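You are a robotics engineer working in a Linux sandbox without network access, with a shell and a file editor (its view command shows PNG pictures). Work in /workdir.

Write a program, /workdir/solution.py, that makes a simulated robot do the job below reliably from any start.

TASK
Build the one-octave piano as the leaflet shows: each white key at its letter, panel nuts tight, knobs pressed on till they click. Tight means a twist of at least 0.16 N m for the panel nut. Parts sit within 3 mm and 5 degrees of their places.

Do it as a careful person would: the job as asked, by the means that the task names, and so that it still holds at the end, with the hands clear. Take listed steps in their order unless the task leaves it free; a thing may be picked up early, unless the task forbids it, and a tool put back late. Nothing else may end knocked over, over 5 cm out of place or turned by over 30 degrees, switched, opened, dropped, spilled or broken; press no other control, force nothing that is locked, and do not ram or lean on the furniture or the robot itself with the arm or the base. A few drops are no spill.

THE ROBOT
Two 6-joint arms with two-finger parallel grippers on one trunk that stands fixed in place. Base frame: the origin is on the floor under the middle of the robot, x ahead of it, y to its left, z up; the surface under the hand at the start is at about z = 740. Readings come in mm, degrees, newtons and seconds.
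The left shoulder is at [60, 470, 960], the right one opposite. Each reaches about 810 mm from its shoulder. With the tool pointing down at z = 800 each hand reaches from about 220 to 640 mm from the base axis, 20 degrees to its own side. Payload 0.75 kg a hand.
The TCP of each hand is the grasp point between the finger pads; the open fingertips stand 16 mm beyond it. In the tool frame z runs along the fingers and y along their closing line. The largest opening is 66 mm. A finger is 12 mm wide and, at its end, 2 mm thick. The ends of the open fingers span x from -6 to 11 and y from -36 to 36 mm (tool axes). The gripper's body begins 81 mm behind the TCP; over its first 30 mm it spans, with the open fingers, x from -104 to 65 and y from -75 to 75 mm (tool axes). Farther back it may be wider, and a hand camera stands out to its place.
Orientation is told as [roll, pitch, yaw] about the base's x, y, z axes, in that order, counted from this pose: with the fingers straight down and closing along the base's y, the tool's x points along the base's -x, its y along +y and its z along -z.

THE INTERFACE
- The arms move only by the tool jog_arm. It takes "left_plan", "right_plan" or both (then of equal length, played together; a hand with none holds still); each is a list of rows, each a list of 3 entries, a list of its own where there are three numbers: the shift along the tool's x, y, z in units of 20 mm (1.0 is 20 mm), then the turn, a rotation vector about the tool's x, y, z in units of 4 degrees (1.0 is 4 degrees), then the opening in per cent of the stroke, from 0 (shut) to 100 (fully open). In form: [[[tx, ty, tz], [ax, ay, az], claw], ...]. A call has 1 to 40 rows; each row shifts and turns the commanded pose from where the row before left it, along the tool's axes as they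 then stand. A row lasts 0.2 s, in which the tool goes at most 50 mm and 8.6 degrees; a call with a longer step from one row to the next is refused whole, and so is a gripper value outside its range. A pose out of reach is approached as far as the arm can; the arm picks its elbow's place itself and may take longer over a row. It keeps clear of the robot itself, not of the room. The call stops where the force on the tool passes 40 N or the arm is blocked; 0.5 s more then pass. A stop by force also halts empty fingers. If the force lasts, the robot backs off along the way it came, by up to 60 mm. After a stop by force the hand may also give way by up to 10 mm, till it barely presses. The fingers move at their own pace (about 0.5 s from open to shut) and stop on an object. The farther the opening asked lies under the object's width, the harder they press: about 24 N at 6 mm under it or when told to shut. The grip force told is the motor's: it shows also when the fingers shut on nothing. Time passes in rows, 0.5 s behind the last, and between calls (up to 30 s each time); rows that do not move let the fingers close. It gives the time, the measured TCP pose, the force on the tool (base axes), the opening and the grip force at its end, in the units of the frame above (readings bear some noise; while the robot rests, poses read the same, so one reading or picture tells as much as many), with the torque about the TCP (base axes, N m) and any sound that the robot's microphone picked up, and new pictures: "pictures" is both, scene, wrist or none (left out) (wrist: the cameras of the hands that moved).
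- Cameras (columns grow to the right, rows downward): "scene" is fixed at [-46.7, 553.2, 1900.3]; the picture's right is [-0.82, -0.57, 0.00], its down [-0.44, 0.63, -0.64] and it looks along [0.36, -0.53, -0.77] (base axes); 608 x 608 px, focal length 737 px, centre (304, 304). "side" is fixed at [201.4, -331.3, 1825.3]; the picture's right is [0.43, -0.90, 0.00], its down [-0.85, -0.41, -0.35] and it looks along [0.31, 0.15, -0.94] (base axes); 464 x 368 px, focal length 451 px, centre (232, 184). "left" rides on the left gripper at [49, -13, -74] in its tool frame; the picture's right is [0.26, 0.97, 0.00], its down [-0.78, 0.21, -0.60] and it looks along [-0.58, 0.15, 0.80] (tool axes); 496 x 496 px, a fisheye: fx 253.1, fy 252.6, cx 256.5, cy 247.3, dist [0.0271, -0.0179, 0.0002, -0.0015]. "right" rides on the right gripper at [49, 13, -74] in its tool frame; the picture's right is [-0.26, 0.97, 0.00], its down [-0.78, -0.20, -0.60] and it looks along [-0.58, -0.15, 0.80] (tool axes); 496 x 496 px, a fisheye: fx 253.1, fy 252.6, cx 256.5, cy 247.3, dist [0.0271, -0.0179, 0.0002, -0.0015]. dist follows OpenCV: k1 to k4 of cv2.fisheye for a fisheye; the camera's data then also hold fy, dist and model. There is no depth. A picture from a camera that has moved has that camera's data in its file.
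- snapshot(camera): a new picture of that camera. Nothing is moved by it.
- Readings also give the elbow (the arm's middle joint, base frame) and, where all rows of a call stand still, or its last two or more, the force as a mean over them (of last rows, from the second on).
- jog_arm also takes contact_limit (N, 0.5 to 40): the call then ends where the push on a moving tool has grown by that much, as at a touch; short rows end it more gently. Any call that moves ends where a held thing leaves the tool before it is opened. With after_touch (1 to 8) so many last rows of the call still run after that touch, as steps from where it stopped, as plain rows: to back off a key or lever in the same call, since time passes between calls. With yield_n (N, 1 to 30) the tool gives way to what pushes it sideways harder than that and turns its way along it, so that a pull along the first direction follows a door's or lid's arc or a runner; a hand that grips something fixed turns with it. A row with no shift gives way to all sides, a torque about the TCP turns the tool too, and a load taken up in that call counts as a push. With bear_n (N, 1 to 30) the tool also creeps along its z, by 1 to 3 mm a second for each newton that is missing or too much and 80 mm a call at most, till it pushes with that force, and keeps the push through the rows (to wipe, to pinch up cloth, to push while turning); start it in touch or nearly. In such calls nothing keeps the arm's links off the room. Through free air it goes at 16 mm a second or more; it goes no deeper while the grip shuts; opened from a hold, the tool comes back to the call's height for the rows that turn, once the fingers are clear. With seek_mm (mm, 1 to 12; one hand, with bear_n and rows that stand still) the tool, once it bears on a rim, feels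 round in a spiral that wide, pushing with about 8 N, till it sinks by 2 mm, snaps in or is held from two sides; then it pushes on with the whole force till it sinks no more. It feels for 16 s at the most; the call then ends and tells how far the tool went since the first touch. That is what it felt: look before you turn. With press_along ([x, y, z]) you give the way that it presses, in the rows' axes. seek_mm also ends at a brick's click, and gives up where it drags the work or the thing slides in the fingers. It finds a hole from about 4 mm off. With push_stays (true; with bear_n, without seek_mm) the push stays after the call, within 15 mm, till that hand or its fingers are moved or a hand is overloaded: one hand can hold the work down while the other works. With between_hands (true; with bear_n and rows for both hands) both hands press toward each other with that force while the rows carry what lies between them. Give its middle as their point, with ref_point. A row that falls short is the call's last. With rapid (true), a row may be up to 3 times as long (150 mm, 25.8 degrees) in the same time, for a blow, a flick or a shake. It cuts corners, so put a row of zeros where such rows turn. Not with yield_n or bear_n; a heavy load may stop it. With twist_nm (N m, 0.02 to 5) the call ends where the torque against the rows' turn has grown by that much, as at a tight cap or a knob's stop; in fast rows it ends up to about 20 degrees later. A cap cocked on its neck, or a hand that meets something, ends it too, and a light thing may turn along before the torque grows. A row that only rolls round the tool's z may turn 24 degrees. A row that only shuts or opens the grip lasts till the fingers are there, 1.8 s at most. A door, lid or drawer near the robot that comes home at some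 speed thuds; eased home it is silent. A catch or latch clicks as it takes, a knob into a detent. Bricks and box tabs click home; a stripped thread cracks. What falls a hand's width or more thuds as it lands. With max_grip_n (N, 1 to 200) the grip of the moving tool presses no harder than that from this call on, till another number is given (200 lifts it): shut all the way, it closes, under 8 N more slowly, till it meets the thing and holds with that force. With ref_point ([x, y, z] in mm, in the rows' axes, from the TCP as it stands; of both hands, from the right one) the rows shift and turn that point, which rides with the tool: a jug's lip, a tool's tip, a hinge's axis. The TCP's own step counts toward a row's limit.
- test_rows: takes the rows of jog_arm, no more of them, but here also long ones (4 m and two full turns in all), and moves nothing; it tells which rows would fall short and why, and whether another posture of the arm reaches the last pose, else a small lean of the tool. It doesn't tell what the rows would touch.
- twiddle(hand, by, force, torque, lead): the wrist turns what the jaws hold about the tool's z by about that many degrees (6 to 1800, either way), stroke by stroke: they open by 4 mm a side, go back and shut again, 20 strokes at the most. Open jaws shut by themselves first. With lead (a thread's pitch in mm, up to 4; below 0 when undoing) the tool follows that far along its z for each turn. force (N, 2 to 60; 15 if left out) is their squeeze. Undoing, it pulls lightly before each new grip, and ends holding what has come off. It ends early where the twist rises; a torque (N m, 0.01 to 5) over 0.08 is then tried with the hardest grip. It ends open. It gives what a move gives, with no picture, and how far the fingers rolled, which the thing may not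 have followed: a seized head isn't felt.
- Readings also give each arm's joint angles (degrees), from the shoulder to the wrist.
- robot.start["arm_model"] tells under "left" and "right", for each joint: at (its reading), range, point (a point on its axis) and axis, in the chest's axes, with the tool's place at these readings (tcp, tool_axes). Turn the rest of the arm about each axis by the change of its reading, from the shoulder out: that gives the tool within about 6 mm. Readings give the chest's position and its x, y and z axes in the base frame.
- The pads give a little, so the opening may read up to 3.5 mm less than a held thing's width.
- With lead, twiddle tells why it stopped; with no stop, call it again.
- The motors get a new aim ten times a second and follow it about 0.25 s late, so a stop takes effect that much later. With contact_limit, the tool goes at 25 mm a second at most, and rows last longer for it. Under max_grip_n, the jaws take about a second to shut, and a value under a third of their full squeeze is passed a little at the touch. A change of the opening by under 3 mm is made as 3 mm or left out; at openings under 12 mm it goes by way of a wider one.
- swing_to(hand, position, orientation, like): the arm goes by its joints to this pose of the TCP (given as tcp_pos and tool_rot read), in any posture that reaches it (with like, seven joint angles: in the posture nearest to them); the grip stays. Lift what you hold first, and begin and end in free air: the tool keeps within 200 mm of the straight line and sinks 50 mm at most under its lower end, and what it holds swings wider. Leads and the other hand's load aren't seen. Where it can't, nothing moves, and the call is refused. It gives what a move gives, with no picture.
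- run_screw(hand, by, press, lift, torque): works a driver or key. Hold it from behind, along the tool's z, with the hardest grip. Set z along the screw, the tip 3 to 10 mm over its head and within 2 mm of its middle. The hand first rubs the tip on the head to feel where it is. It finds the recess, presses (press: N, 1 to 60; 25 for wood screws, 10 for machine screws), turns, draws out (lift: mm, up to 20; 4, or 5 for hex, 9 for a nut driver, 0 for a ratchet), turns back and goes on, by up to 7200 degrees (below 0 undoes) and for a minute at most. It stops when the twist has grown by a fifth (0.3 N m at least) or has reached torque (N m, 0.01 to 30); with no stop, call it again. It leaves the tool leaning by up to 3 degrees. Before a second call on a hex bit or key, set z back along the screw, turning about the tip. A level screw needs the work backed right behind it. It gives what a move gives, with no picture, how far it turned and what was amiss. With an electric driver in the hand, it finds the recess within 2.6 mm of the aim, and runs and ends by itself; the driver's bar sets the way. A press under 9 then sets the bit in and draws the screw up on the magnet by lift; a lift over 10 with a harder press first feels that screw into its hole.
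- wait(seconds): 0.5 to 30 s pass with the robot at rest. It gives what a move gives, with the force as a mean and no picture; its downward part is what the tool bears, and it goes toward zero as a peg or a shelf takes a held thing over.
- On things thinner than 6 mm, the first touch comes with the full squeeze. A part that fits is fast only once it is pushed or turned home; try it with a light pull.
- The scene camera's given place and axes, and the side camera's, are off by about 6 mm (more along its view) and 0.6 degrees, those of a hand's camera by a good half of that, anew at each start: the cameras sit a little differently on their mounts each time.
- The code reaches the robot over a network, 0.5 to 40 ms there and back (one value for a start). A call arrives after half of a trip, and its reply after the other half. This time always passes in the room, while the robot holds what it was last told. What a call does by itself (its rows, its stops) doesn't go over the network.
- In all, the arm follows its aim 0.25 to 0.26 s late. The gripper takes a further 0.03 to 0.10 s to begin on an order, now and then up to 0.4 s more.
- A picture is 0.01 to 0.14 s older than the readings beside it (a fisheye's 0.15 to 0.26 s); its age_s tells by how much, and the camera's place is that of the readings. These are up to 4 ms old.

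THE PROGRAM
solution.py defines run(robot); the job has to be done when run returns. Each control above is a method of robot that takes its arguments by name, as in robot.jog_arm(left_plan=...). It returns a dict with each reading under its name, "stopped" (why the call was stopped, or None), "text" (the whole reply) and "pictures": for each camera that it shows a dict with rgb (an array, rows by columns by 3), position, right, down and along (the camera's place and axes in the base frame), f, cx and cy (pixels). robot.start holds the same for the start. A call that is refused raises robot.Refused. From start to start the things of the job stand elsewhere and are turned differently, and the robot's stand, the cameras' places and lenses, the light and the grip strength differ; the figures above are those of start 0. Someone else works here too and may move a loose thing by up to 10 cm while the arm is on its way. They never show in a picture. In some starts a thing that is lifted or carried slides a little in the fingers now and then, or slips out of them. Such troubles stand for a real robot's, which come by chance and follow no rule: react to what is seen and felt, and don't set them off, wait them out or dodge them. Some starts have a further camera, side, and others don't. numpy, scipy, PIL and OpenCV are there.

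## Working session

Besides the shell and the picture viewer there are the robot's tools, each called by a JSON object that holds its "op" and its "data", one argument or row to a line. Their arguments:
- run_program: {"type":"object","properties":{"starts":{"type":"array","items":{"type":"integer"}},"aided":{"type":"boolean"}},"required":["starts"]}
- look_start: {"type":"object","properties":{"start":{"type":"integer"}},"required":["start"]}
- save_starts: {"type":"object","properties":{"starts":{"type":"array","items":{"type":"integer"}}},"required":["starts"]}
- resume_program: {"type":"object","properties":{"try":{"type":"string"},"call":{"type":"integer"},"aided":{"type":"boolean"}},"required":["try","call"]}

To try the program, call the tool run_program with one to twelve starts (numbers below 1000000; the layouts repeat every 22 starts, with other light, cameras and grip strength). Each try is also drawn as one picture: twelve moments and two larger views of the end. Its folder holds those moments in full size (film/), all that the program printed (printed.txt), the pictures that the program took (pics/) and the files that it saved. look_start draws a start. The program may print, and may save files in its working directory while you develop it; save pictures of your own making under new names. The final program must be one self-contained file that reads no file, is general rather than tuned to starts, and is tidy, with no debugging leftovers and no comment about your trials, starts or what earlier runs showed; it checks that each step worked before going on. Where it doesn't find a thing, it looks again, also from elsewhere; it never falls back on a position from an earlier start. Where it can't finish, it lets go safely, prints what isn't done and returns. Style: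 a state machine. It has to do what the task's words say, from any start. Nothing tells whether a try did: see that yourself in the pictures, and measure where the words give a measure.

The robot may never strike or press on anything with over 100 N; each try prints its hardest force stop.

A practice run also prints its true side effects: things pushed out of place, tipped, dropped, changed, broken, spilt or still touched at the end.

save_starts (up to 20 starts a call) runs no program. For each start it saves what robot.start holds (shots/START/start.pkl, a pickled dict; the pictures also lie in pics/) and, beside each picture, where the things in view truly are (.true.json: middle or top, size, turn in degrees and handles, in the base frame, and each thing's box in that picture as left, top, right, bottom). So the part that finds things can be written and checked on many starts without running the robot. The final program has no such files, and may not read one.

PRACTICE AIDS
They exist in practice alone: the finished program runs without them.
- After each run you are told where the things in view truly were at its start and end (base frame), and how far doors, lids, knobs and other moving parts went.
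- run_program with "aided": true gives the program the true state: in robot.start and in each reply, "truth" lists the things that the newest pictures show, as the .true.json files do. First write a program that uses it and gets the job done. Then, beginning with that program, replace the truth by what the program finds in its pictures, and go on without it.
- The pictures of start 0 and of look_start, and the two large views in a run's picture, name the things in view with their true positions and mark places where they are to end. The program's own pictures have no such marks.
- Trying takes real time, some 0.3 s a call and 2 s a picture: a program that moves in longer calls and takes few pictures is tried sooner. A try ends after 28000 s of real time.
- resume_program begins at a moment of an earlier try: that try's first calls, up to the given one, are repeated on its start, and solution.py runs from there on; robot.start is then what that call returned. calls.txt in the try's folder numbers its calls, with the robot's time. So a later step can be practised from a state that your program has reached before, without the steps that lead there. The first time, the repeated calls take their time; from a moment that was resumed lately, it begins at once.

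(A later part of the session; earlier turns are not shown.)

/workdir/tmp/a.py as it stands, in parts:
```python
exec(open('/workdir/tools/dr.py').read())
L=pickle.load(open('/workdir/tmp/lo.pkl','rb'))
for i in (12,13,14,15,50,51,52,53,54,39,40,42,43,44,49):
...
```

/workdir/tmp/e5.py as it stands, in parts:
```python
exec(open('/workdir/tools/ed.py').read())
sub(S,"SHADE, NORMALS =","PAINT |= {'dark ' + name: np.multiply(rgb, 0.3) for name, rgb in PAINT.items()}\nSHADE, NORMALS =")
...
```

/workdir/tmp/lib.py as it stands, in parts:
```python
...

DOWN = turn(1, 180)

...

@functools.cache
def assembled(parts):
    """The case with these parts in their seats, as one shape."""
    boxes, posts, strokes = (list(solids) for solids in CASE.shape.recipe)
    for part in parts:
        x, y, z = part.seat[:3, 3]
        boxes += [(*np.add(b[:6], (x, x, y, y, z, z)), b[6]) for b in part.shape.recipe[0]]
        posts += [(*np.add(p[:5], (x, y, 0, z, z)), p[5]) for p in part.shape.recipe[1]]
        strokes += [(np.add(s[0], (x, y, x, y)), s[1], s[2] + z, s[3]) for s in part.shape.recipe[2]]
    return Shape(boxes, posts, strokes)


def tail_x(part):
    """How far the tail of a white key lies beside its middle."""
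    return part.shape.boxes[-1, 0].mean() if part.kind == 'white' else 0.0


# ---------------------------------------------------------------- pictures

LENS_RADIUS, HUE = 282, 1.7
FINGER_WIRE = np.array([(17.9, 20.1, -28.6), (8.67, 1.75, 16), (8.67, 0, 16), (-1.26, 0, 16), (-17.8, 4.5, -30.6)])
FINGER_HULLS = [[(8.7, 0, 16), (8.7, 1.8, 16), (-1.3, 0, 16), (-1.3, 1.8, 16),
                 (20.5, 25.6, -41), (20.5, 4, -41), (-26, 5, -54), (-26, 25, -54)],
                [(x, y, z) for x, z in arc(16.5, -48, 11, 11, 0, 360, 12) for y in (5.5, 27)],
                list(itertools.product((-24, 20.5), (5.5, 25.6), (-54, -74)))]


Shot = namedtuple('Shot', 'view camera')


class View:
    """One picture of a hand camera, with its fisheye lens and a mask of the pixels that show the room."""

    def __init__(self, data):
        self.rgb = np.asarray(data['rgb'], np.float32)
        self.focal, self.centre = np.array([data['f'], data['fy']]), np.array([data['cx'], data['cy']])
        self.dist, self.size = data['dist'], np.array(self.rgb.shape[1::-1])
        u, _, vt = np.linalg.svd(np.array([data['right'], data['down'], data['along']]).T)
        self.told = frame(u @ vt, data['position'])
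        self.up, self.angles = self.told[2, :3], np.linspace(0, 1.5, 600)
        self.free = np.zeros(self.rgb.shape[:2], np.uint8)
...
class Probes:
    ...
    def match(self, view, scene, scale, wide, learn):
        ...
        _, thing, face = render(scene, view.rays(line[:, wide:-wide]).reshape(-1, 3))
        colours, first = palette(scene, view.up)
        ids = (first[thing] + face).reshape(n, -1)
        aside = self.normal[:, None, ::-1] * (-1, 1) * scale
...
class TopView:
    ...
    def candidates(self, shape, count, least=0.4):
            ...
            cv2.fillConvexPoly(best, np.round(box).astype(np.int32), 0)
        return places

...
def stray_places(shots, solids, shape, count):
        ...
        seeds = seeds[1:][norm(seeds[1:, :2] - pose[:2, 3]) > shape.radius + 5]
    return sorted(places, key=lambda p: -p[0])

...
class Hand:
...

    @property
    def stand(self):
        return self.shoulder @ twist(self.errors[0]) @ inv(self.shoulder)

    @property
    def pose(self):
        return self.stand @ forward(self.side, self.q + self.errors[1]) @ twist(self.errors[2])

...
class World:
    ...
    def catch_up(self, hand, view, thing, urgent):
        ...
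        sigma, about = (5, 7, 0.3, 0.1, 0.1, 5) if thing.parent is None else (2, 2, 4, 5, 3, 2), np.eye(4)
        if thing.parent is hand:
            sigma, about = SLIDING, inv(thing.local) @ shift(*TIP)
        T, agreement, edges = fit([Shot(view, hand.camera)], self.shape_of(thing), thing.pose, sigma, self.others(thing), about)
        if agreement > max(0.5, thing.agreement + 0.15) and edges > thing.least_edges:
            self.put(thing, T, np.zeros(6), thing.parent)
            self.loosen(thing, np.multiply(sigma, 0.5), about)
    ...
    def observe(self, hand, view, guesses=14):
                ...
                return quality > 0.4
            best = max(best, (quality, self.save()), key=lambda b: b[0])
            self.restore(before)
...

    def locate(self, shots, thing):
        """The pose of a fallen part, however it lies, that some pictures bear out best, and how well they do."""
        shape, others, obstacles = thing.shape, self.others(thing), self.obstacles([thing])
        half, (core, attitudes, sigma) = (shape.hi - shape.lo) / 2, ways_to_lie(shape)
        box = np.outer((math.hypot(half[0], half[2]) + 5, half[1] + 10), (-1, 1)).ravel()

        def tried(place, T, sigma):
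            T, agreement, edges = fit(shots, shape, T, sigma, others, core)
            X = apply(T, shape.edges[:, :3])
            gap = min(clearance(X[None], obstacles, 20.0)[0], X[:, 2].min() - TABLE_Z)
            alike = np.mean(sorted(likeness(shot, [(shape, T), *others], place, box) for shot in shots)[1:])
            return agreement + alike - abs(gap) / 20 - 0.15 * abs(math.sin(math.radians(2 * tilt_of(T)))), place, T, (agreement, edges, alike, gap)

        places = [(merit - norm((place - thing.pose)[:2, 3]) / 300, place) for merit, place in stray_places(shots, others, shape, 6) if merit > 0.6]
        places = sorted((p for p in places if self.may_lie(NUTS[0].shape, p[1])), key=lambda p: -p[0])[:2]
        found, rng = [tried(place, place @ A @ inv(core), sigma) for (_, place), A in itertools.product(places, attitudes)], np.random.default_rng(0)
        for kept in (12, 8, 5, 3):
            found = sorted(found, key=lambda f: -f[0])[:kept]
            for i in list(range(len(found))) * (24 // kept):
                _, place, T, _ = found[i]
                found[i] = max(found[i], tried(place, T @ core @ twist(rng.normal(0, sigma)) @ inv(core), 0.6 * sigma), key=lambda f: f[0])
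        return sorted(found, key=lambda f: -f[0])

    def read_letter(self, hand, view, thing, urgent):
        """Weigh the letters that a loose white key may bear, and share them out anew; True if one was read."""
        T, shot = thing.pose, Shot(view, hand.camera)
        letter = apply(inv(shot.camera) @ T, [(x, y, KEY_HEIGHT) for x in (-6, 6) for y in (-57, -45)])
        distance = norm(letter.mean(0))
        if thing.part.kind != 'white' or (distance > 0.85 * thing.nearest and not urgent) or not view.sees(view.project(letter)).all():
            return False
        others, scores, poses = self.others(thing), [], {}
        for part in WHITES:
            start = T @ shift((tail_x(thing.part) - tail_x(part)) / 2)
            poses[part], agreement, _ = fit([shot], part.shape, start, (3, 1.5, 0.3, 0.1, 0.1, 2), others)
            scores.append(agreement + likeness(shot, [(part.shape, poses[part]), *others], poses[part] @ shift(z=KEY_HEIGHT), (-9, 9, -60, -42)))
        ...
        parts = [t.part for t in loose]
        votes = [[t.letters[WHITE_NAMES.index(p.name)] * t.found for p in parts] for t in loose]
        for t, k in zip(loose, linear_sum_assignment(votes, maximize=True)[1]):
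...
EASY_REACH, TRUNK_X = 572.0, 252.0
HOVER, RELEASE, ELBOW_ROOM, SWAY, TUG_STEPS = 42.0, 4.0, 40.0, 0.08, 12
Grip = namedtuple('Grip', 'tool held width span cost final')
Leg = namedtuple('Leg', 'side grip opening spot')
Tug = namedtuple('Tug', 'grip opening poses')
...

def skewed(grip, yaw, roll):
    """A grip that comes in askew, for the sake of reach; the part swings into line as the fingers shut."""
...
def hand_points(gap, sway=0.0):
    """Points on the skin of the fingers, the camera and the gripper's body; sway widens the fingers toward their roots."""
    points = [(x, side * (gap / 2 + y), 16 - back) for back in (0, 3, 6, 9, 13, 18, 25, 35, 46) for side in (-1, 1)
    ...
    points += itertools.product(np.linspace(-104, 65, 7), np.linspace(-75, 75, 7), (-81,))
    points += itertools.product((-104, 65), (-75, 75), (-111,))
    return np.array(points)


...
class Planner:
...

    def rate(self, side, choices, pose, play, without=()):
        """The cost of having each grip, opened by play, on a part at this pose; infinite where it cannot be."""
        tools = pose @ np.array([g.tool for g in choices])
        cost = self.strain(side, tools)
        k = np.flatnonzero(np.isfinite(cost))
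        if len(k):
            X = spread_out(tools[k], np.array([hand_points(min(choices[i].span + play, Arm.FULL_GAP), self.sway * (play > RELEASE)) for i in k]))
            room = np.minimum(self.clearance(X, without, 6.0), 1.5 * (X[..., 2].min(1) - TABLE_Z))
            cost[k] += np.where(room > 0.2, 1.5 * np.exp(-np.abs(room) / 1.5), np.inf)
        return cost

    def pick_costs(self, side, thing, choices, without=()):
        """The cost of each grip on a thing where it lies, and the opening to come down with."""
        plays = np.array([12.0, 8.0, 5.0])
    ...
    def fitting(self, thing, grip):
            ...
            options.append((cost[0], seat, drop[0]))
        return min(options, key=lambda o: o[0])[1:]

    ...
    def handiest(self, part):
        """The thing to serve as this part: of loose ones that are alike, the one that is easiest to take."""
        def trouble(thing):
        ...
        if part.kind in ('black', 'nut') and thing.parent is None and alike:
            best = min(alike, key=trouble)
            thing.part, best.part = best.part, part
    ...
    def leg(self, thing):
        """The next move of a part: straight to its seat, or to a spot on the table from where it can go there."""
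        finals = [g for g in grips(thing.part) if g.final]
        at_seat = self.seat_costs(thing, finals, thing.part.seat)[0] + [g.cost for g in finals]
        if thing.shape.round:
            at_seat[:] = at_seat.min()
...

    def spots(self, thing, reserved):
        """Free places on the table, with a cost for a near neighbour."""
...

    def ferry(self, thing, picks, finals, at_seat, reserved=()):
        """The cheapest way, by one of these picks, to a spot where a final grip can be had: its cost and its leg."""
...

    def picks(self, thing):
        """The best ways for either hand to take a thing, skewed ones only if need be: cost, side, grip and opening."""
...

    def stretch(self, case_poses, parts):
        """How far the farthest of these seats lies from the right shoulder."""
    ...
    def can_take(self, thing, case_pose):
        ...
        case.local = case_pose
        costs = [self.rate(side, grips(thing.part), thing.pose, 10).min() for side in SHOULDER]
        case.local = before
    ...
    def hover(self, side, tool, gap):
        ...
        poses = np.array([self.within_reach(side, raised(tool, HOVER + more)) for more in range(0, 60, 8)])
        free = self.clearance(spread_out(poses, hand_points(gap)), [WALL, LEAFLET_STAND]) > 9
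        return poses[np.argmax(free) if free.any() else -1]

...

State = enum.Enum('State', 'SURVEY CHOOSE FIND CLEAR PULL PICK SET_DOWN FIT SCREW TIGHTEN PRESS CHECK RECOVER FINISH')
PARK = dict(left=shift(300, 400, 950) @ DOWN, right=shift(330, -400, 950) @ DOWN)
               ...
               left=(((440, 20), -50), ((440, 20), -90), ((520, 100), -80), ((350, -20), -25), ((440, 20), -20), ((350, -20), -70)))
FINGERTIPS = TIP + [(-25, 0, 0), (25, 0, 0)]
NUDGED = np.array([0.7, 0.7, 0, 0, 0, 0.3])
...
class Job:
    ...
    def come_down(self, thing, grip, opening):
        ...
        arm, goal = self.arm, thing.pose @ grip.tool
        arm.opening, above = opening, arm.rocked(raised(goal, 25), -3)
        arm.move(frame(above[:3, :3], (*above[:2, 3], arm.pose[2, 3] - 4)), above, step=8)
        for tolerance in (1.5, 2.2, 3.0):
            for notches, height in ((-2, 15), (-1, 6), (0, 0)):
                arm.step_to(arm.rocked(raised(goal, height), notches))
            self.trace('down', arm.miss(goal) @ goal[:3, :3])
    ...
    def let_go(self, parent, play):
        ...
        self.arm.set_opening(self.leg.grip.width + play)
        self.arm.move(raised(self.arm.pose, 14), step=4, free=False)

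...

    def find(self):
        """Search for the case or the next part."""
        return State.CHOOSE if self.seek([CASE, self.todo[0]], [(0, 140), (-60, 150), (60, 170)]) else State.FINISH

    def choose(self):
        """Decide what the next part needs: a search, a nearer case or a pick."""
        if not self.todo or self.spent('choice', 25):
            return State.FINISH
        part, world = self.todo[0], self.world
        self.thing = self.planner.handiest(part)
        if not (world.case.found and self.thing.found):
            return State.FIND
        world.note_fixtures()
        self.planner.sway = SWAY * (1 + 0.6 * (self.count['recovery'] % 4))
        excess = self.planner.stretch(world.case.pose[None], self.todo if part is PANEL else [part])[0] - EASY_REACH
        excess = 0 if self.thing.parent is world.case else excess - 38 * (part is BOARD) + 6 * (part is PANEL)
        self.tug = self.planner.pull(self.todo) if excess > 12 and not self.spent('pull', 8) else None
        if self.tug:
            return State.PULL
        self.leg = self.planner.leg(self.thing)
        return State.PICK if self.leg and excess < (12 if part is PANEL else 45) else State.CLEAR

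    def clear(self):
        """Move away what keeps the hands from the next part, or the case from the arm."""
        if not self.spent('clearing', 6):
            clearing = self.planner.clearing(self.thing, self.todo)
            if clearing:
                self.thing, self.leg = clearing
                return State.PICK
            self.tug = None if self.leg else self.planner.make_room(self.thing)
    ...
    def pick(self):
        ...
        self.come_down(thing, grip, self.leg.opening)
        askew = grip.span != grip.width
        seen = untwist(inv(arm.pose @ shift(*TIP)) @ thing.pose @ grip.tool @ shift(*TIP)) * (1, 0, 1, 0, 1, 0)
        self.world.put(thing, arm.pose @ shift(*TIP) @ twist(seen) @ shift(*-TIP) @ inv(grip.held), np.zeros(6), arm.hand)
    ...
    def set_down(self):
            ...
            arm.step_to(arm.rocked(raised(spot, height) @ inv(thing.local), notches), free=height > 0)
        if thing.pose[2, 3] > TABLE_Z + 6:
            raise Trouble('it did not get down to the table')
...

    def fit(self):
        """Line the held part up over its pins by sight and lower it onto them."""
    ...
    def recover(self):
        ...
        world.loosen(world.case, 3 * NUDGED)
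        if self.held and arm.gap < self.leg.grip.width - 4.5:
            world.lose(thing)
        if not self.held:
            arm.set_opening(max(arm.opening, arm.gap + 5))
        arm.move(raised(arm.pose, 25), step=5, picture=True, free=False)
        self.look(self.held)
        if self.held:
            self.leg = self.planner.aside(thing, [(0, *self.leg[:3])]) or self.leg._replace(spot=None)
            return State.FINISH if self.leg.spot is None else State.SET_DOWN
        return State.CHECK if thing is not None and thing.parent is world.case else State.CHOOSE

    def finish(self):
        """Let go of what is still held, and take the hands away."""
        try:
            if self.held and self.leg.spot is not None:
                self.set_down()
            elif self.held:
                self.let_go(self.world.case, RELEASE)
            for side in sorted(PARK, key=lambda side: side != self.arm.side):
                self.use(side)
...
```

```bash
cd /workdir; cat > tmp/e6.py <<'E'
exec(open('/workdir/tools/ed.py').read())
between(W,"    def locate(self","    def read_letter",'''    def locate(self, shots, thing):
        """How well some pictures bear out a fallen part at its best pose, however it lies, and that pose."""
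        shape, others, obstacles, rng = thing.shape, self.others(thing), self.obstacles([thing]), np.random.default_rng(0)
        half, (core, attitudes, sigma) = (shape.hi - shape.lo) / 2, ways_to_lie(shape)
        box = np.outer((math.hypot(half[0], half[2]) + 5, half[1] + 10), (-1, 1)).ravel()

        def tried(place, start, sigma):
            T, agreement, _ = fit(shots, shape, start, sigma, others, core)
            X, solids = apply(T, shape.edges[:, :3]), [(shape, T), *others]
            afloat = abs(min(clearance(X[None], obstacles, 20.0)[0], X[:, 2].min() - TABLE_Z))
            alike = np.mean(sorted(likeness(shot, solids, place, box) for shot in shots)[1:])
            hollow = max(likeness(shot, solids, T, (-5, 5, -5, 5)) for shot in shots) if thing.part in KNOBS else 0
            return agreement + alike + 0.4 * hollow - afloat / 20 - 0.15 * abs(math.sin(math.radians(2 * tilt_of(T)))), T, place

        places = [(merit - norm((place - thing.pose)[:2, 3]) / 300, place) for merit, place in stray_places(shots, others, shape, 6)
                  if merit > 0.6 and self.may_lie(NUTS[0].shape, place)]
        found = [tried(place, place @ A @ inv(core), sigma) for _, place in sorted(places, key=first)[-2:] for A in attitudes]
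        for kept in (12, 8, 5, 3):
            found = sorted(found, key=first)[-kept:]
            for i in list(range(len(found))) * (24 // kept):
                _, T, place = found[i]
                found[i] = max(found[i], tried(place, T @ core @ twist(rng.normal(0, sigma)) @ inv(core), 0.6 * sigma), key=first)
        return max(found, key=first, default=(0, None))[:2]

    def settle(self, hand, thing, pose):
        """A fallen part is seen at this pose.  It counts as tumbled unless it stands on the table as it should."""
        low, middle = apply(pose, thing.shape.edges[:, :3])[:, 2].min() - TABLE_Z, apply(pose, thing.shape.middle)
        thing.tumbled = tilt_of(pose) > (14 if thing.shape.round else 2.5) or low > 2.5
        if thing.shape.round:
            pose = pose @ turn(2, math.degrees(math.atan2(pose[2, 1], pose[2, 0])))
        self.sight(hand, thing, raised(pose, -low * (low < 2.5)) if thing.tumbled else on_table(*middle[:2], yaw_of(pose)), np.zeros(6))
        self.loosen(thing, np.array([1.5, 1.5, 0.7, 1.5, 1.5, 2]) * [1, 1, *[1 if thing.tumbled else 0.02] * 3, 1], thing.level)

''')
sub(W,"    @property\n    def least_edges",'''    @property
    def level(self):
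        """A frame in the thing's middle that has the axes of the base."""
        return frame(self.pose[:3, :3].T, self.shape.middle)

    @property
    def least_edges''')
sub(W,"""        if thing.parent is hand:
            sigma, about = SLIDING, inv(thing.local) @ shift(*TIP)
""","""        if thing.parent is hand:
            sigma, about = SLIDING, inv(thing.local) @ shift(*TIP)
        elif thing.tumbled:
            sigma, about = (4, 4, 0.7, 1.5, 1.5, 4), thing.level
""")
sub(W,"* t.found for p in parts]","* (t.found or t.tumbled) for p in parts]")
sub(W,"best = max(best, (quality, self.save()), key=lambda b: b[0])","best = max(best, (quality, self.save()), key=first)")
sub(H,"DOWN = turn(1, 180)","def first(row):\n    return row[0]\n\n\nDOWN = turn(1, 180)")
sub(V,"colours, first = palette(","colours, row = palette(",0); sub(V,"first[thing] + face","row[thing] + face",0)
sub(V,"""    return sorted(places, key=lambda p: -p[0])""","    return places")
sub(P,"key=lambda o: o[0]","key=first",0)
# planner
sub(P,"HOVER, RELEASE, ELBOW_ROOM, SWAY, TUG_STEPS = 42.0, 4.0, 40.0, 0.08, 12\n","""HOVER, RELEASE, ELBOW_ROOM, SWAY, TUG_STEPS = 42.0, 4.0, 40.0, 0.08, 12
FALLEN, KEY_ROLLS, ROUND_ROLLS = 30.0, (0, 8, 15, 90, 135, 142, 180), (0, 10, 20, 90, 98, 106, 180)
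""")
between(P,"def skewed(grip","@functools.cache\ndef hand_points",'''@functools.cache
def turning_grips(part):
    """Grips that shut along a part's y axis, at every slant: leaning the hand then rolls the part."""
    if part.shape.round:
        slants = [shift(*part.shape.middle) @ turn(1, lean) @ turn(2, heading) @ turn(0, 180) @ shift(z=3.5) @ shift(*-TIP)
                  for lean in range(0, 181, 4) for heading in (0, 180)]
        return [Grip(turn(2, spin) @ T, T, *[2 * float(part.shape.hi[0])] * 2, 0, False) for T in slants for spin in range(0, 360, 30)]
    x, y = part.shape.boxes[-1, :2].mean(1)
    return [g._replace(cost=0) for g in pinches(x, y, 14.5, (0, 180), 13, 0, False, range(-57, 58, 3))]


@functools.cache
def fallen_grips(part):
    """Grips across a key, nut or knob that lies on its side or back."""
    found, shape = [], part.shape
    for roll, y in itertools.product((90, 180, 270), [0] if shape.round else (-40, -25, -8, 12, 27)):
        boxes = np.c_[shape.lo, shape.hi][None] if shape.round else shape.boxes[np.abs(shape.boxes[:, 1] - y).sum(1) < np.ptp(shape.boxes[:, 1], axis=1) + 8]
        (x0, _, z0), (x1, _, z1) = np.sort(apply(turn(1, roll), [boxes[:, :, 0].min(0), boxes[:, :, 1].max(0)]), 0)
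        found += [g._replace(tool=turn(1, -roll) @ g.tool, held=turn(1, -roll) @ g.held)
                  for g in pinches((x0 + x1) / 2, y, max(z0 + 3, (z0 + z1) / 2 - 4.5), (-90, 90), round(x1 - x0, 1), 1 + (y / 25) ** 2, False)]
    return found


def grips_on(thing):
    fallen = thing.tumbled and thing.part not in (BOARD, PANEL)
    return grips(thing.part) + (fallen_grips(thing.part) + turning_grips(thing.part) if fallen else [])


def lying(shape, roll):
    """The pose in which a shape, rolled about its y axis, touches the plane z = 0."""
    return raised(turn(1, roll), -apply(turn(1, roll), shape.edges[:, :3])[:, 2].min())


def way_out(tool, up=NORMALS[5]):
    """The direction along the pads that comes nearest to up."""
    way = up - (up @ tool[:3, 1]) * tool[:3, 1]
    return way / (norm(way) + 1e-9)


def backed(tool, distance):
    return shift(*distance * way_out(tool)) @ tool


def skewed(grip, yaw, roll, up):
    """A grip that comes in askew, for the sake of reach; the part swings into line as the fingers shut."""
    tip, a, b, out = apply(grip.tool, TIP), math.radians(abs(yaw)), math.radians(abs(roll)), way_out(grip.tool, up)
    span = round(grip.width / math.cos(a) + 22 * math.tan(a) + 16 * b)
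    swing = twist(np.r_[0, 0, 0, yaw * out]) @ twist(np.r_[0, 0, 0, roll * np.cross(grip.tool[:3, 1], out)])
    tool = shift(*tip + (span / 2 + 5) * b * out) @ swing @ shift(*-tip) @ grip.tool
    return grip._replace(tool=tool, span=span, cost=grip.cost + (yaw / 11) ** 2 + (roll / 5) ** 2)


''')
sub(P,"    points += itertools.product((-104, 65), (-75, 75), (-111,))\n","    points += itertools.product((-104, 65), (-75, 75), (-111,))\n    points += itertools.product((-60, 60), (-60, 60), (-HAND - 30,))\n")
sub(P,'the camera and the gripper\'s body;','the camera, the gripper\'s body and the wrist;')
between(P,"    def rate(self","    def pick_costs",'''    def rate(self, side, choices, pose, play, without=()):
        """The cost of having each grip, opened by play, on a part at this pose, or one grip at each pose; infinite where it cannot be."""
        tools = pose @ np.array([g.tool for g in choices])
        cost = self.strain(side, tools)
        k = np.flatnonzero(np.isfinite(cost))
        if len(k):
            points = np.array([hand_points(min(choices[i].span + play, Arm.FULL_GAP), self.sway * (play > RELEASE)) for i in k % len(choices)])
            X = spread_out(tools[k], points)
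            room = np.minimum(self.clearance(X, without, 6.0), 1.5 * ((X[..., 2] - 0.06 * (TIP[2] - points[..., 2])).min(1) - TABLE_Z))
            cost[k] += np.where(room > 0.2, 1.5 * np.exp(-np.abs(room) / 1.5), np.inf)
        return cost

''')
sub(P,"            best = min(alike, key=trouble)","            best = min(alike, key=lambda t: (not t.tumbled, trouble(t)))")
sub(P,"of loose ones that are alike, the one that is easiest to take.","of loose ones that are alike, a tumbled one or else the easiest to take.")
sub(P,'''from where it can go there."""
''','''from where it can go there."""
        if tilt_of(thing.pose) > FALLEN:
            return self.righting(thing)
''')
between(P,"    def spots(self","    def ferry",'''    def righting(self, thing):
        """A leg that turns a fallen part as far toward upright as the room for the hand allows; None if there is none."""
        part, picks = thing.part, self.picks(thing, 300)
        for roll in [0] if part in (BOARD, PANEL) else ROUND_ROLLS if part.shape.round else KEY_ROLLS:
            options = []
            for sign in {roll / (roll or 1), -roll / (roll or 1)}:
                lay, rest = lying(part.shape, sign * roll), lying(part.shape, sign * 90 * min(roll // 60, 1))
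                usable = sorted(((cost + (tilt_of(lay @ grip.held @ DOWN) / 20) ** 2, side, grip, opening) for cost, side, grip, opening in picks
                                 if apply(lay @ grip.held, hand_points(grip.width + 10))[:, 2].min() > 0.3), key=first)[:12]
                if not usable:
                    continue
                spots, crowded = self.spots(thing, (), lay)
                onward = [g for g in grips(part) if g.final and g.cost < 3] if roll < 60 else turning_grips(part)
                onward = sorted(onward, key=lambda g: max(tilt_of(T @ g.tool @ DOWN) for T in (rest, np.eye(4))))[:4]
                after = np.min([self.rate('right', [g], spots @ inv(lay) @ rest, 10, [thing]) for g in onward], 0).clip(0, 25) + crowded
                for cost, side, grip, opening in usable:
                    total = cost + self.rate(side, [grip._replace(tool=grip.held, span=grip.width)], spots, 10, [thing]) + after
                    total += norm(spots[:, :2, 3] - thing.pose[:2, 3]) / 100 + norm(spots[:, :3, 1] - thing.pose[:3, 1])
                    options += [(total[i], Leg(side, grip, opening, spots[i])) for i in np.argsort(total)[:1] if np.isfinite(total[i])]
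            if options:
                return min(options, key=first)[1]
        return None

    def spots(self, thing, reserved, lay=np.eye(4)):
        """Free places on the table, with a cost for a near neighbour."""
        yaws = [0] if thing.shape.round and not thing.tumbled else range(0, 360, 20)
        poses = np.array([on_table(x, y, yaw) for x in range(290, 620, 25) for y in range(-500, 260, 25) for yaw in yaws]) @ lay
        X = spread_out(poses, thing.shape.edges[::8, :3])
        fit = (X[:, :, 0].min(1) > self.world.front) & (clearance(X, reserved, ELBOW_ROOM + 1) > ELBOW_ROOM)
        room = self.clearance(X[fit], [thing], 25.0)
        return poses[fit][room > 9], (25 - room[room > 9]) / 8

''')
between(P,"    def picks(self","    def stretch",'''    def picks(self, thing, count=10):
        """The best ways for either hand to take a thing, skewed ones only if need be: cost, side, grip and opening."""
        options, plain, up = [], grips_on(thing), thing.pose[2, :3]
        for skews in ([], [(yaw, 0) for yaw in (-30, -15, 15, 30)], list(itertools.product((-30, -15, 0, 15, 30), (-15, 15)))):
            choices = [skewed(g, *skew, up) for skew in skews for g in plain
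                       if not g.final and thing.part.kind in ('white', 'black') and g.tool[:3, 2] @ up < -0.5]
            choices = choices if skews else plain
            for side in SHOULDER if choices else ():
                costs, openings = self.pick_costs(side, thing, choices)
                costs += [g.cost + thing.tumbled * 10 * (1 + g.held[:3, 2] @ up) for g in choices]
                options += [(costs[k], side, choices[k], openings[k]) for k in np.argsort(costs)[:count] if np.isfinite(costs[k])]
            if any(option[0] < 14 for option in options):
                break
        return options

''')
sub(P,"costs = [self.rate(side, grips(thing.part), thing.pose, 10).min()","costs = [self.rate(side, grips_on(thing), thing.pose, 10).min()")
sub(P,"""        free = self.clearance(spread_out(poses, hand_points(gap)), [WALL, LEAFLET_STAND]) > 9
""","""        free = self.clearance(spread_out(poses, hand_points(gap)), [WALL, LEAFLET_STAND]) > 9
""")
# job
sub(J,"CHOOSE FIND CLEAR","CHOOSE FIND TRACK CLEAR")
sub(J,"FINGERTIPS = TIP","CIRCLINGS = (((-60, 0, 60), 120, 0.8), ((-90, 0, 90), 95, 1.15))\nFINGERTIPS = TIP")
sub(J,"above = opening, arm.rocked(raised(goal, 25), -3)","above = opening, arm.rocked(backed(goal, 25), -3)")
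sub(J,"""            for notches, height in ((-2, 15), (-1, 6), (0, 0)):
                arm.step_to(arm.rocked(raised(goal, height), notches))""","""            for notches, height in ((-2, 15), (-1, 6), (0, 0)):
                arm.step_to(arm.rocked(backed(goal, height), notches))""")
sub(J,"        self.arm.move(raised(self.arm.pose, 14), step=4, free=False)","        self.arm.move(backed(self.arm.pose, 14), step=4, free=False)")
between(J,"    def find(self):","    def choose(self)",'''    def find(self):
        """Search for the case or the next part."""
        if not self.thing.tumbled and self.seek([CASE, self.todo[0]], [(0, 140), (-60, 150), (60, 170)]):
            return State.CHOOSE
        self.thing = self.world.thing(self.todo[0])
        return State.TRACK if self.seek([CASE], [(0, 140)]) else State.FINISH

    def track(self):
        """Find a part that has fallen, however it lies: from three sides round each place, and from nearer where it seems to be."""
        thing, world = self.thing, self.world
        places = [on_table(x + 50, y, 0) for side in VIEWPOINTS for x, y in VIEWPOINTS[side]]
        if thing.found:
            return State.CHOOSE
        if thing.local is not None:
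            places = [thing.pose, *sorted(places, key=lambda T: norm((T - thing.pose)[:2, 3]))]
        thing.tumbled = True
        for pose in places:
            for yaws, height, least in CIRCLINGS:
                thing.local = pose
                score, pose = world.locate([self.look_at(thing, yaw, height) for yaw in yaws], thing)
                self.trace('located', score, None if pose is None else (pose[:3, 3], tilt_of(pose), yaw_of(pose)))
                if score < least:
                    break
                if least > 1 or (score > 1.5 and not thing.shape.round):
                    world.settle(self.arm.hand, thing, pose)
                    return State.CHOOSE
        return State.FINISH

''')
sub(J,"excess = 0 if self.thing.parent is world.case else","excess = 0 if self.thing.parent is world.case or self.thing.tumbled else")
sub(J,"        askew = grip.span != grip.width\n","        askew, thing.tumbled = grip.span != grip.width, tilt_of(thing.pose) > FALLEN\n")
between(J,"        if thing.pose[2, 3] > TABLE_Z + 6:","    def fit(self)",'''        if thing.pose[2, 3] > spot[2, 3] + 6:
            raise Trouble('it did not get down to the table')
        self.let_go(None, 9)
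        if thing.tumbled:
            self.world.lose(thing)
            return State.TRACK
        self.world.put(thing, on_table(*thing.pose[:2, 3], yaw_of(thing.pose)), (1.5, 1.5, 0.05, 0.02, 0.02, 1.5))
        return State.CHOOSE

''')
between(J,"        if self.held and arm.gap < self.leg.grip.width - 4.5:","def run(robot)",'''        if self.held and arm.gap < self.leg.grip.width - 4.5:
            world.lose(thing)
            thing.tumbled = True
        if not self.held:
            arm.set_opening(max(arm.opening, arm.gap + 5))
        arm.move(backed(arm.pose, 25), step=5, picture=True, free=False)
        self.look(self.held)
        if self.held:
            self.leg = self.leg if thing.tumbled else self.planner.aside(thing, [(0, *self.leg[:3])]) or self.leg._replace(spot=None)
            return State.FINISH if self.leg.spot is None else State.SET_DOWN
        if thing is not None and thing.tumbled:
            return State.TRACK
        return State.CHECK if thing is not None and thing.parent is world.case else State.CHOOSE

    def finish(self):
        """Put down what is still held, and take the hands away."""
        def put_down():
            if self.held and self.leg.spot is not None:
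                self.set_down()

        def release():
            if self.held:
                self.let_go(None, 9)

        for action in (put_down, release, *(lambda side=side: (self.use(side), self.travel(PARK[side])) for side in sorted(PARK, key=lambda side: side != self.arm.side))):
            try:
                action()
            except Trouble as trouble:
                print(trouble)
        print('Not done: ' + ', '.join(part.name for part in self.todo) if self.todo else 'The piano is built.')


''')
E
python tmp/e6.py; cat > tools/rp.py <<'E'
"""plan the righting of the located drops, step by step"""
exec(open('/workdir/tools/dr.py').read())
L=pickle.load(open('/workdir/tmp/lo.pkl','rb'))
def one(i):
    w,t,sh=drop(i); T=L[i]; w.settle(w.hands['right'],t,T); pl=Planner(w); s='%d %s'%(i,t.part.name[:9]); t0=time.process_time()
    if not t.tumbled: return None
    for n in range(5):
        leg=pl.leg(t); s+=' | tilt %.0f @%s'%(tilt_of(t.pose),t.pose[:2,3].round())
        if leg is None: s+=' NONE picks %d'%len(pl.picks(t)); break
        tool=t.pose@leg.grip.tool
        s+=' %s pick %.0f w%.0f/%.0f'%(leg.side[0],tilt_of(tool@DOWN),leg.grip.width,leg.grip.span)
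        if leg.spot is None: s+=' seat'; break
        r=math.degrees(math.atan2(-leg.spot[2,0],leg.spot[2,2])); s+=' put %.0f roll %.0f'%(tilt_of(leg.spot@leg.grip.held@DOWN),r)
        rest=0 if abs(r)<60 else 180 if abs(r)>170 else math.copysign(90,r)
        w.settle(w.hands['right'],t,leg.spot@inv(lying(t.shape,r))@lying(t.shape,rest))
        if not t.tumbled: s+=' up @%s'%t.pose[:2,3].round(); break
    return s+' %.0fs'%(time.process_time()-t0)
import multiprocessing as mp
with mp.Pool(2) as p:
    for s in p.imap(one,[int(a) for a in sys.argv[1:]] or [i for i in range(len(DROPS)) if i!=46]):
        if s: print(re.sub(r'\.(?=[ \]])|(?<= ) +','',s))
E
python tools/rp.py
```

```text
0 black key | tilt 90 @[507 169] l pick 1 w22/22 put 0 roll 90 | tilt 90 @[390 175] r pick 45 w13/13 put 45 roll -0 up @[ 390 -350] 3s
1 black key | tilt 90 @[378 -78] r pick 48 w13/13 put 42 roll -0 up @[390 -75] 2s
2 black key | tilt 90 @[447 -12] l pick 51 w13/13 put 39 roll -0 up @[465 -25] 2s
3 black key | tilt 89 @[488 96] l pick 1 w22/22 put 0 roll 90 | tilt 90 @[440 100] r pick 45 w13/13 put 45 roll -0 up @[440 -75] 4s
4 black key | tilt 90 @[360 82] l pick 36 w13/13 put 54 roll -0 up @[415 -25] 2s
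6 black key | tilt 88 @[ 717 -444] r pick 21 w22/29 put 20 roll 90 | tilt 90 @[ 490 -450] r pick 51 w13/13 put 39 roll -0 up @[ 490 -425] 4s
7 black key | tilt 64 @[ 552 -388] r pick 40 w13/13 put 24 roll -0 up @[ 540 -475] 3s
8 black key | tilt 89 @[404 34] r pick 44 w13/13 put 45 roll -0 up @[390 0] 2s
9 black key | tilt 90 @[ 673 -373] r pick 19 w22/38 put 20 roll -90 | tilt 90 @[ 615 -450] r pick 51 w13/13 put 39 roll -0 up @[ 565 -425] 4s
10 black key | tilt 93 @[ 601 -464] r pick 13 w22/22 put 5 roll 90 | tilt 90 @[ 590 -500] r pick 45 w13/13 put 45 roll -0 up @[ 590 -500] 3s
11 black key | tilt 91 @[ 584 -440] r pick 1 w22/22 put 0 roll -90 | tilt 90 @[ 565 -450] r pick 51 w13/13 put 39 roll -0 up @[ 540 -425] 4s
12 green kno | tilt 89 @[494 264] l pick 53 w19/19 put 36 roll -0 up @[490 250] 2s
14 green kno | tilt 91 @[442 232] l pick 39 w19/19 put 52 roll -0 up @[290 50] 2s
15 green kno | tilt 90 @[455 260] l pick 50 w19/19 put 40 roll -0 up @[340 25] 2s
19 wide key | tilt 91 @[517 18] l pick 10 w12/12 put 10 roll -90 | tilt 90 @[340 100] r pick 42 w13/13 put 48 roll -0 up @[ 415 -250] 3s
22 key B | tilt 175 @[ 413 -227] r pick 5 w13/13 put 45 roll 135 | tilt 90 @[ 390 -300] r pick 51 w13/13 put 39 roll -0 up @[ 390 -300] 5s
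23 key E | tilt 90 @[533 67] l pick 10 w12/12 put 10 roll 90 | tilt 90 @[440 75] r pick 51 w13/13 put 39 roll -0 up @[ 390 -300] 3s
25 key F | tilt 46 @[ 604 -196] r pick 25 w13/13 put 21 roll -0 up @[ 565 -325] 3s
26 key G | tilt 90 @[ 474 -304] r pick 39 w13/13 put 43 roll -8 up @[ 415 -400] 1s
29 wide key | tilt 111 @[577 -72] r pick 25 w12/12 put 30 roll -90 | tilt 90 @[ 490 -125] r pick 51 w13/13 put 39 roll -0 up @[ 465 -125] 2s
31 key F | tilt 116 @[ 563 -203] r pick 31 w12/12 put 0 roll 90 | tilt 90 @[ 565 -300] r pick 51 w13/13 put 39 roll -0 up @[ 565 -300] 4s
34 key B | tilt 91 @[ 472 -277] r pick 6 w12/12 put 0 roll -90 | tilt 90 @[ 465 -300] r pick 54 w13/13 put 36 roll -0 up @[ 465 -300] 3s
35 key D | tilt 165 @[491 -35] r pick 20 w13/13 put 45 roll 135 | tilt 90 @[ 490 -250] r pick 54 w13/13 put 36 roll -0 up @[ 465 -500] 4s
37 key A | tilt 90 @[564 255] l pick 51 w13/13 put 39 roll -0 up @[390 25] 1s
38 left nut | tilt 1 @[ 431 -394] NONE picks 10 1s
39 left nut | tilt 179 @[ 333 -441] r pick 40 w23/23 put 50 roll -90 | tilt 90 @[ 490 -400] r pick 38 w23/23 put 52 roll -0 up @[ 490 -400] 5s
42 left nut | tilt 178 @[ 314 -445] r pick 38 w23/23 put 50 roll -90 | tilt 90 @[ 415 -425] r pick 42 w23/23 put 48 roll -0 up @[ 415 -425] 7s
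44 left nut | tilt 180 @[ 308 -396] r pick 52 w23/23 put 38 roll -90 | tilt 90 @[ 340 -400] r pick 54 w23/23 put 36 roll -0 up @[ 365 -400] 7s
47 left nut | tilt 2 @[ 364 -370] NONE picks 10 0s
49 left nut | tilt 179 @[ 521 -350] r pick 36 w23/23 put 54 roll -90 | tilt 90 @[ 515 -425] r pick 38 w23/23 put 52 roll -0 up @[ 515 -425] 4s
50 red knob | tilt 91 @[ 495 -408] r pick 1 w19/19 put 2 roll -90 | tilt 90 @[ 515 -475] r pick 50 w19/19 put 40 roll -0 up @[ 515 -450] 8s
52 red knob | tilt 179 @[ 399 -492] r pick 53 w19/19 put 38 roll -90 | tilt 90 @[ 440 -475] r pick 38 w19/19 put 52 roll -0 up @[ 490 -475] 6s
55 yellow kn | tilt 92 @[ 681 -290] r pick 25 w17/17 put 25 roll -90 | tilt 90 @[ 515 -400] r pick 38 w19/19 put 52 roll -0 up @[ 540 -425] 5s
```

```bash
cd /workdir; cp -r lib old/lib_ctx_h1; wc -l lib/*.py; ls tools src; cat tools/build.sh
```

```text
    94 lib/00_head.py
   166 lib/10_shapes.py
   131 lib/15_kit.py
   399 lib/20_vision.py
    34 lib/30_arm_model.py
   435 lib/40_world.py
   169 lib/50_arm.py
   380 lib/60_plan.py
   499 lib/70_job.py
  2307 total
src:
base.py
dev.py
drop1.py
e1.py
e10.py
e2.py
e3.py
e4.py
e5.py
e6.py
e7.py
e8.py
e9.py
kin.py
s1.py
vis.py
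x_k.py
x_nut.py
x_panel.py
x_side.py
x_tw.py

tools:
a1.py
ag.py
ag2.py
ba.py
ba0.py
ba1.py
ba2.py
bk.py
build.sh
c1.py
c2.py
c3.py
c4.py
c5.py
chk_fk.py
crop.py
det.py
dj.py
dl.py
dr.py
dv.py
ed.py
fric.py
ih.py
k1.py
k2.py
k3.py
k4.py
k5.py
k6.py
lay.py
lg.py
lo.py
lv.py
m1.py
m2.py
mock.py
models.py
montage.py
mt.py
mv.py
ortho.py
p1.py
p2.py
plot.py
q1.py
q2.py
q3.py
q4.py
q5.py
rg.py
rp.py
s1.py
s2.py
s3.py
s4.py
s5.py
s6.py
sg.py
sg2.py
sl.py
st.py
t1.py
t2.py
v.py
vv.py
w1.py
why.py
#!/bin/bash
# build.sh [STOP expr] [resume state file]
cd /workdir
{ cat lib/*.py; cat src/dev.py; echo "STOP = lambda job: ${1:-False}"; echo "RESUME = '${2:+/workdir/$2}'"; [ -n "$3" ] && cat $3; } > solution.py
python -c "import ast;ast.parse(open('solution.py').read())"
```

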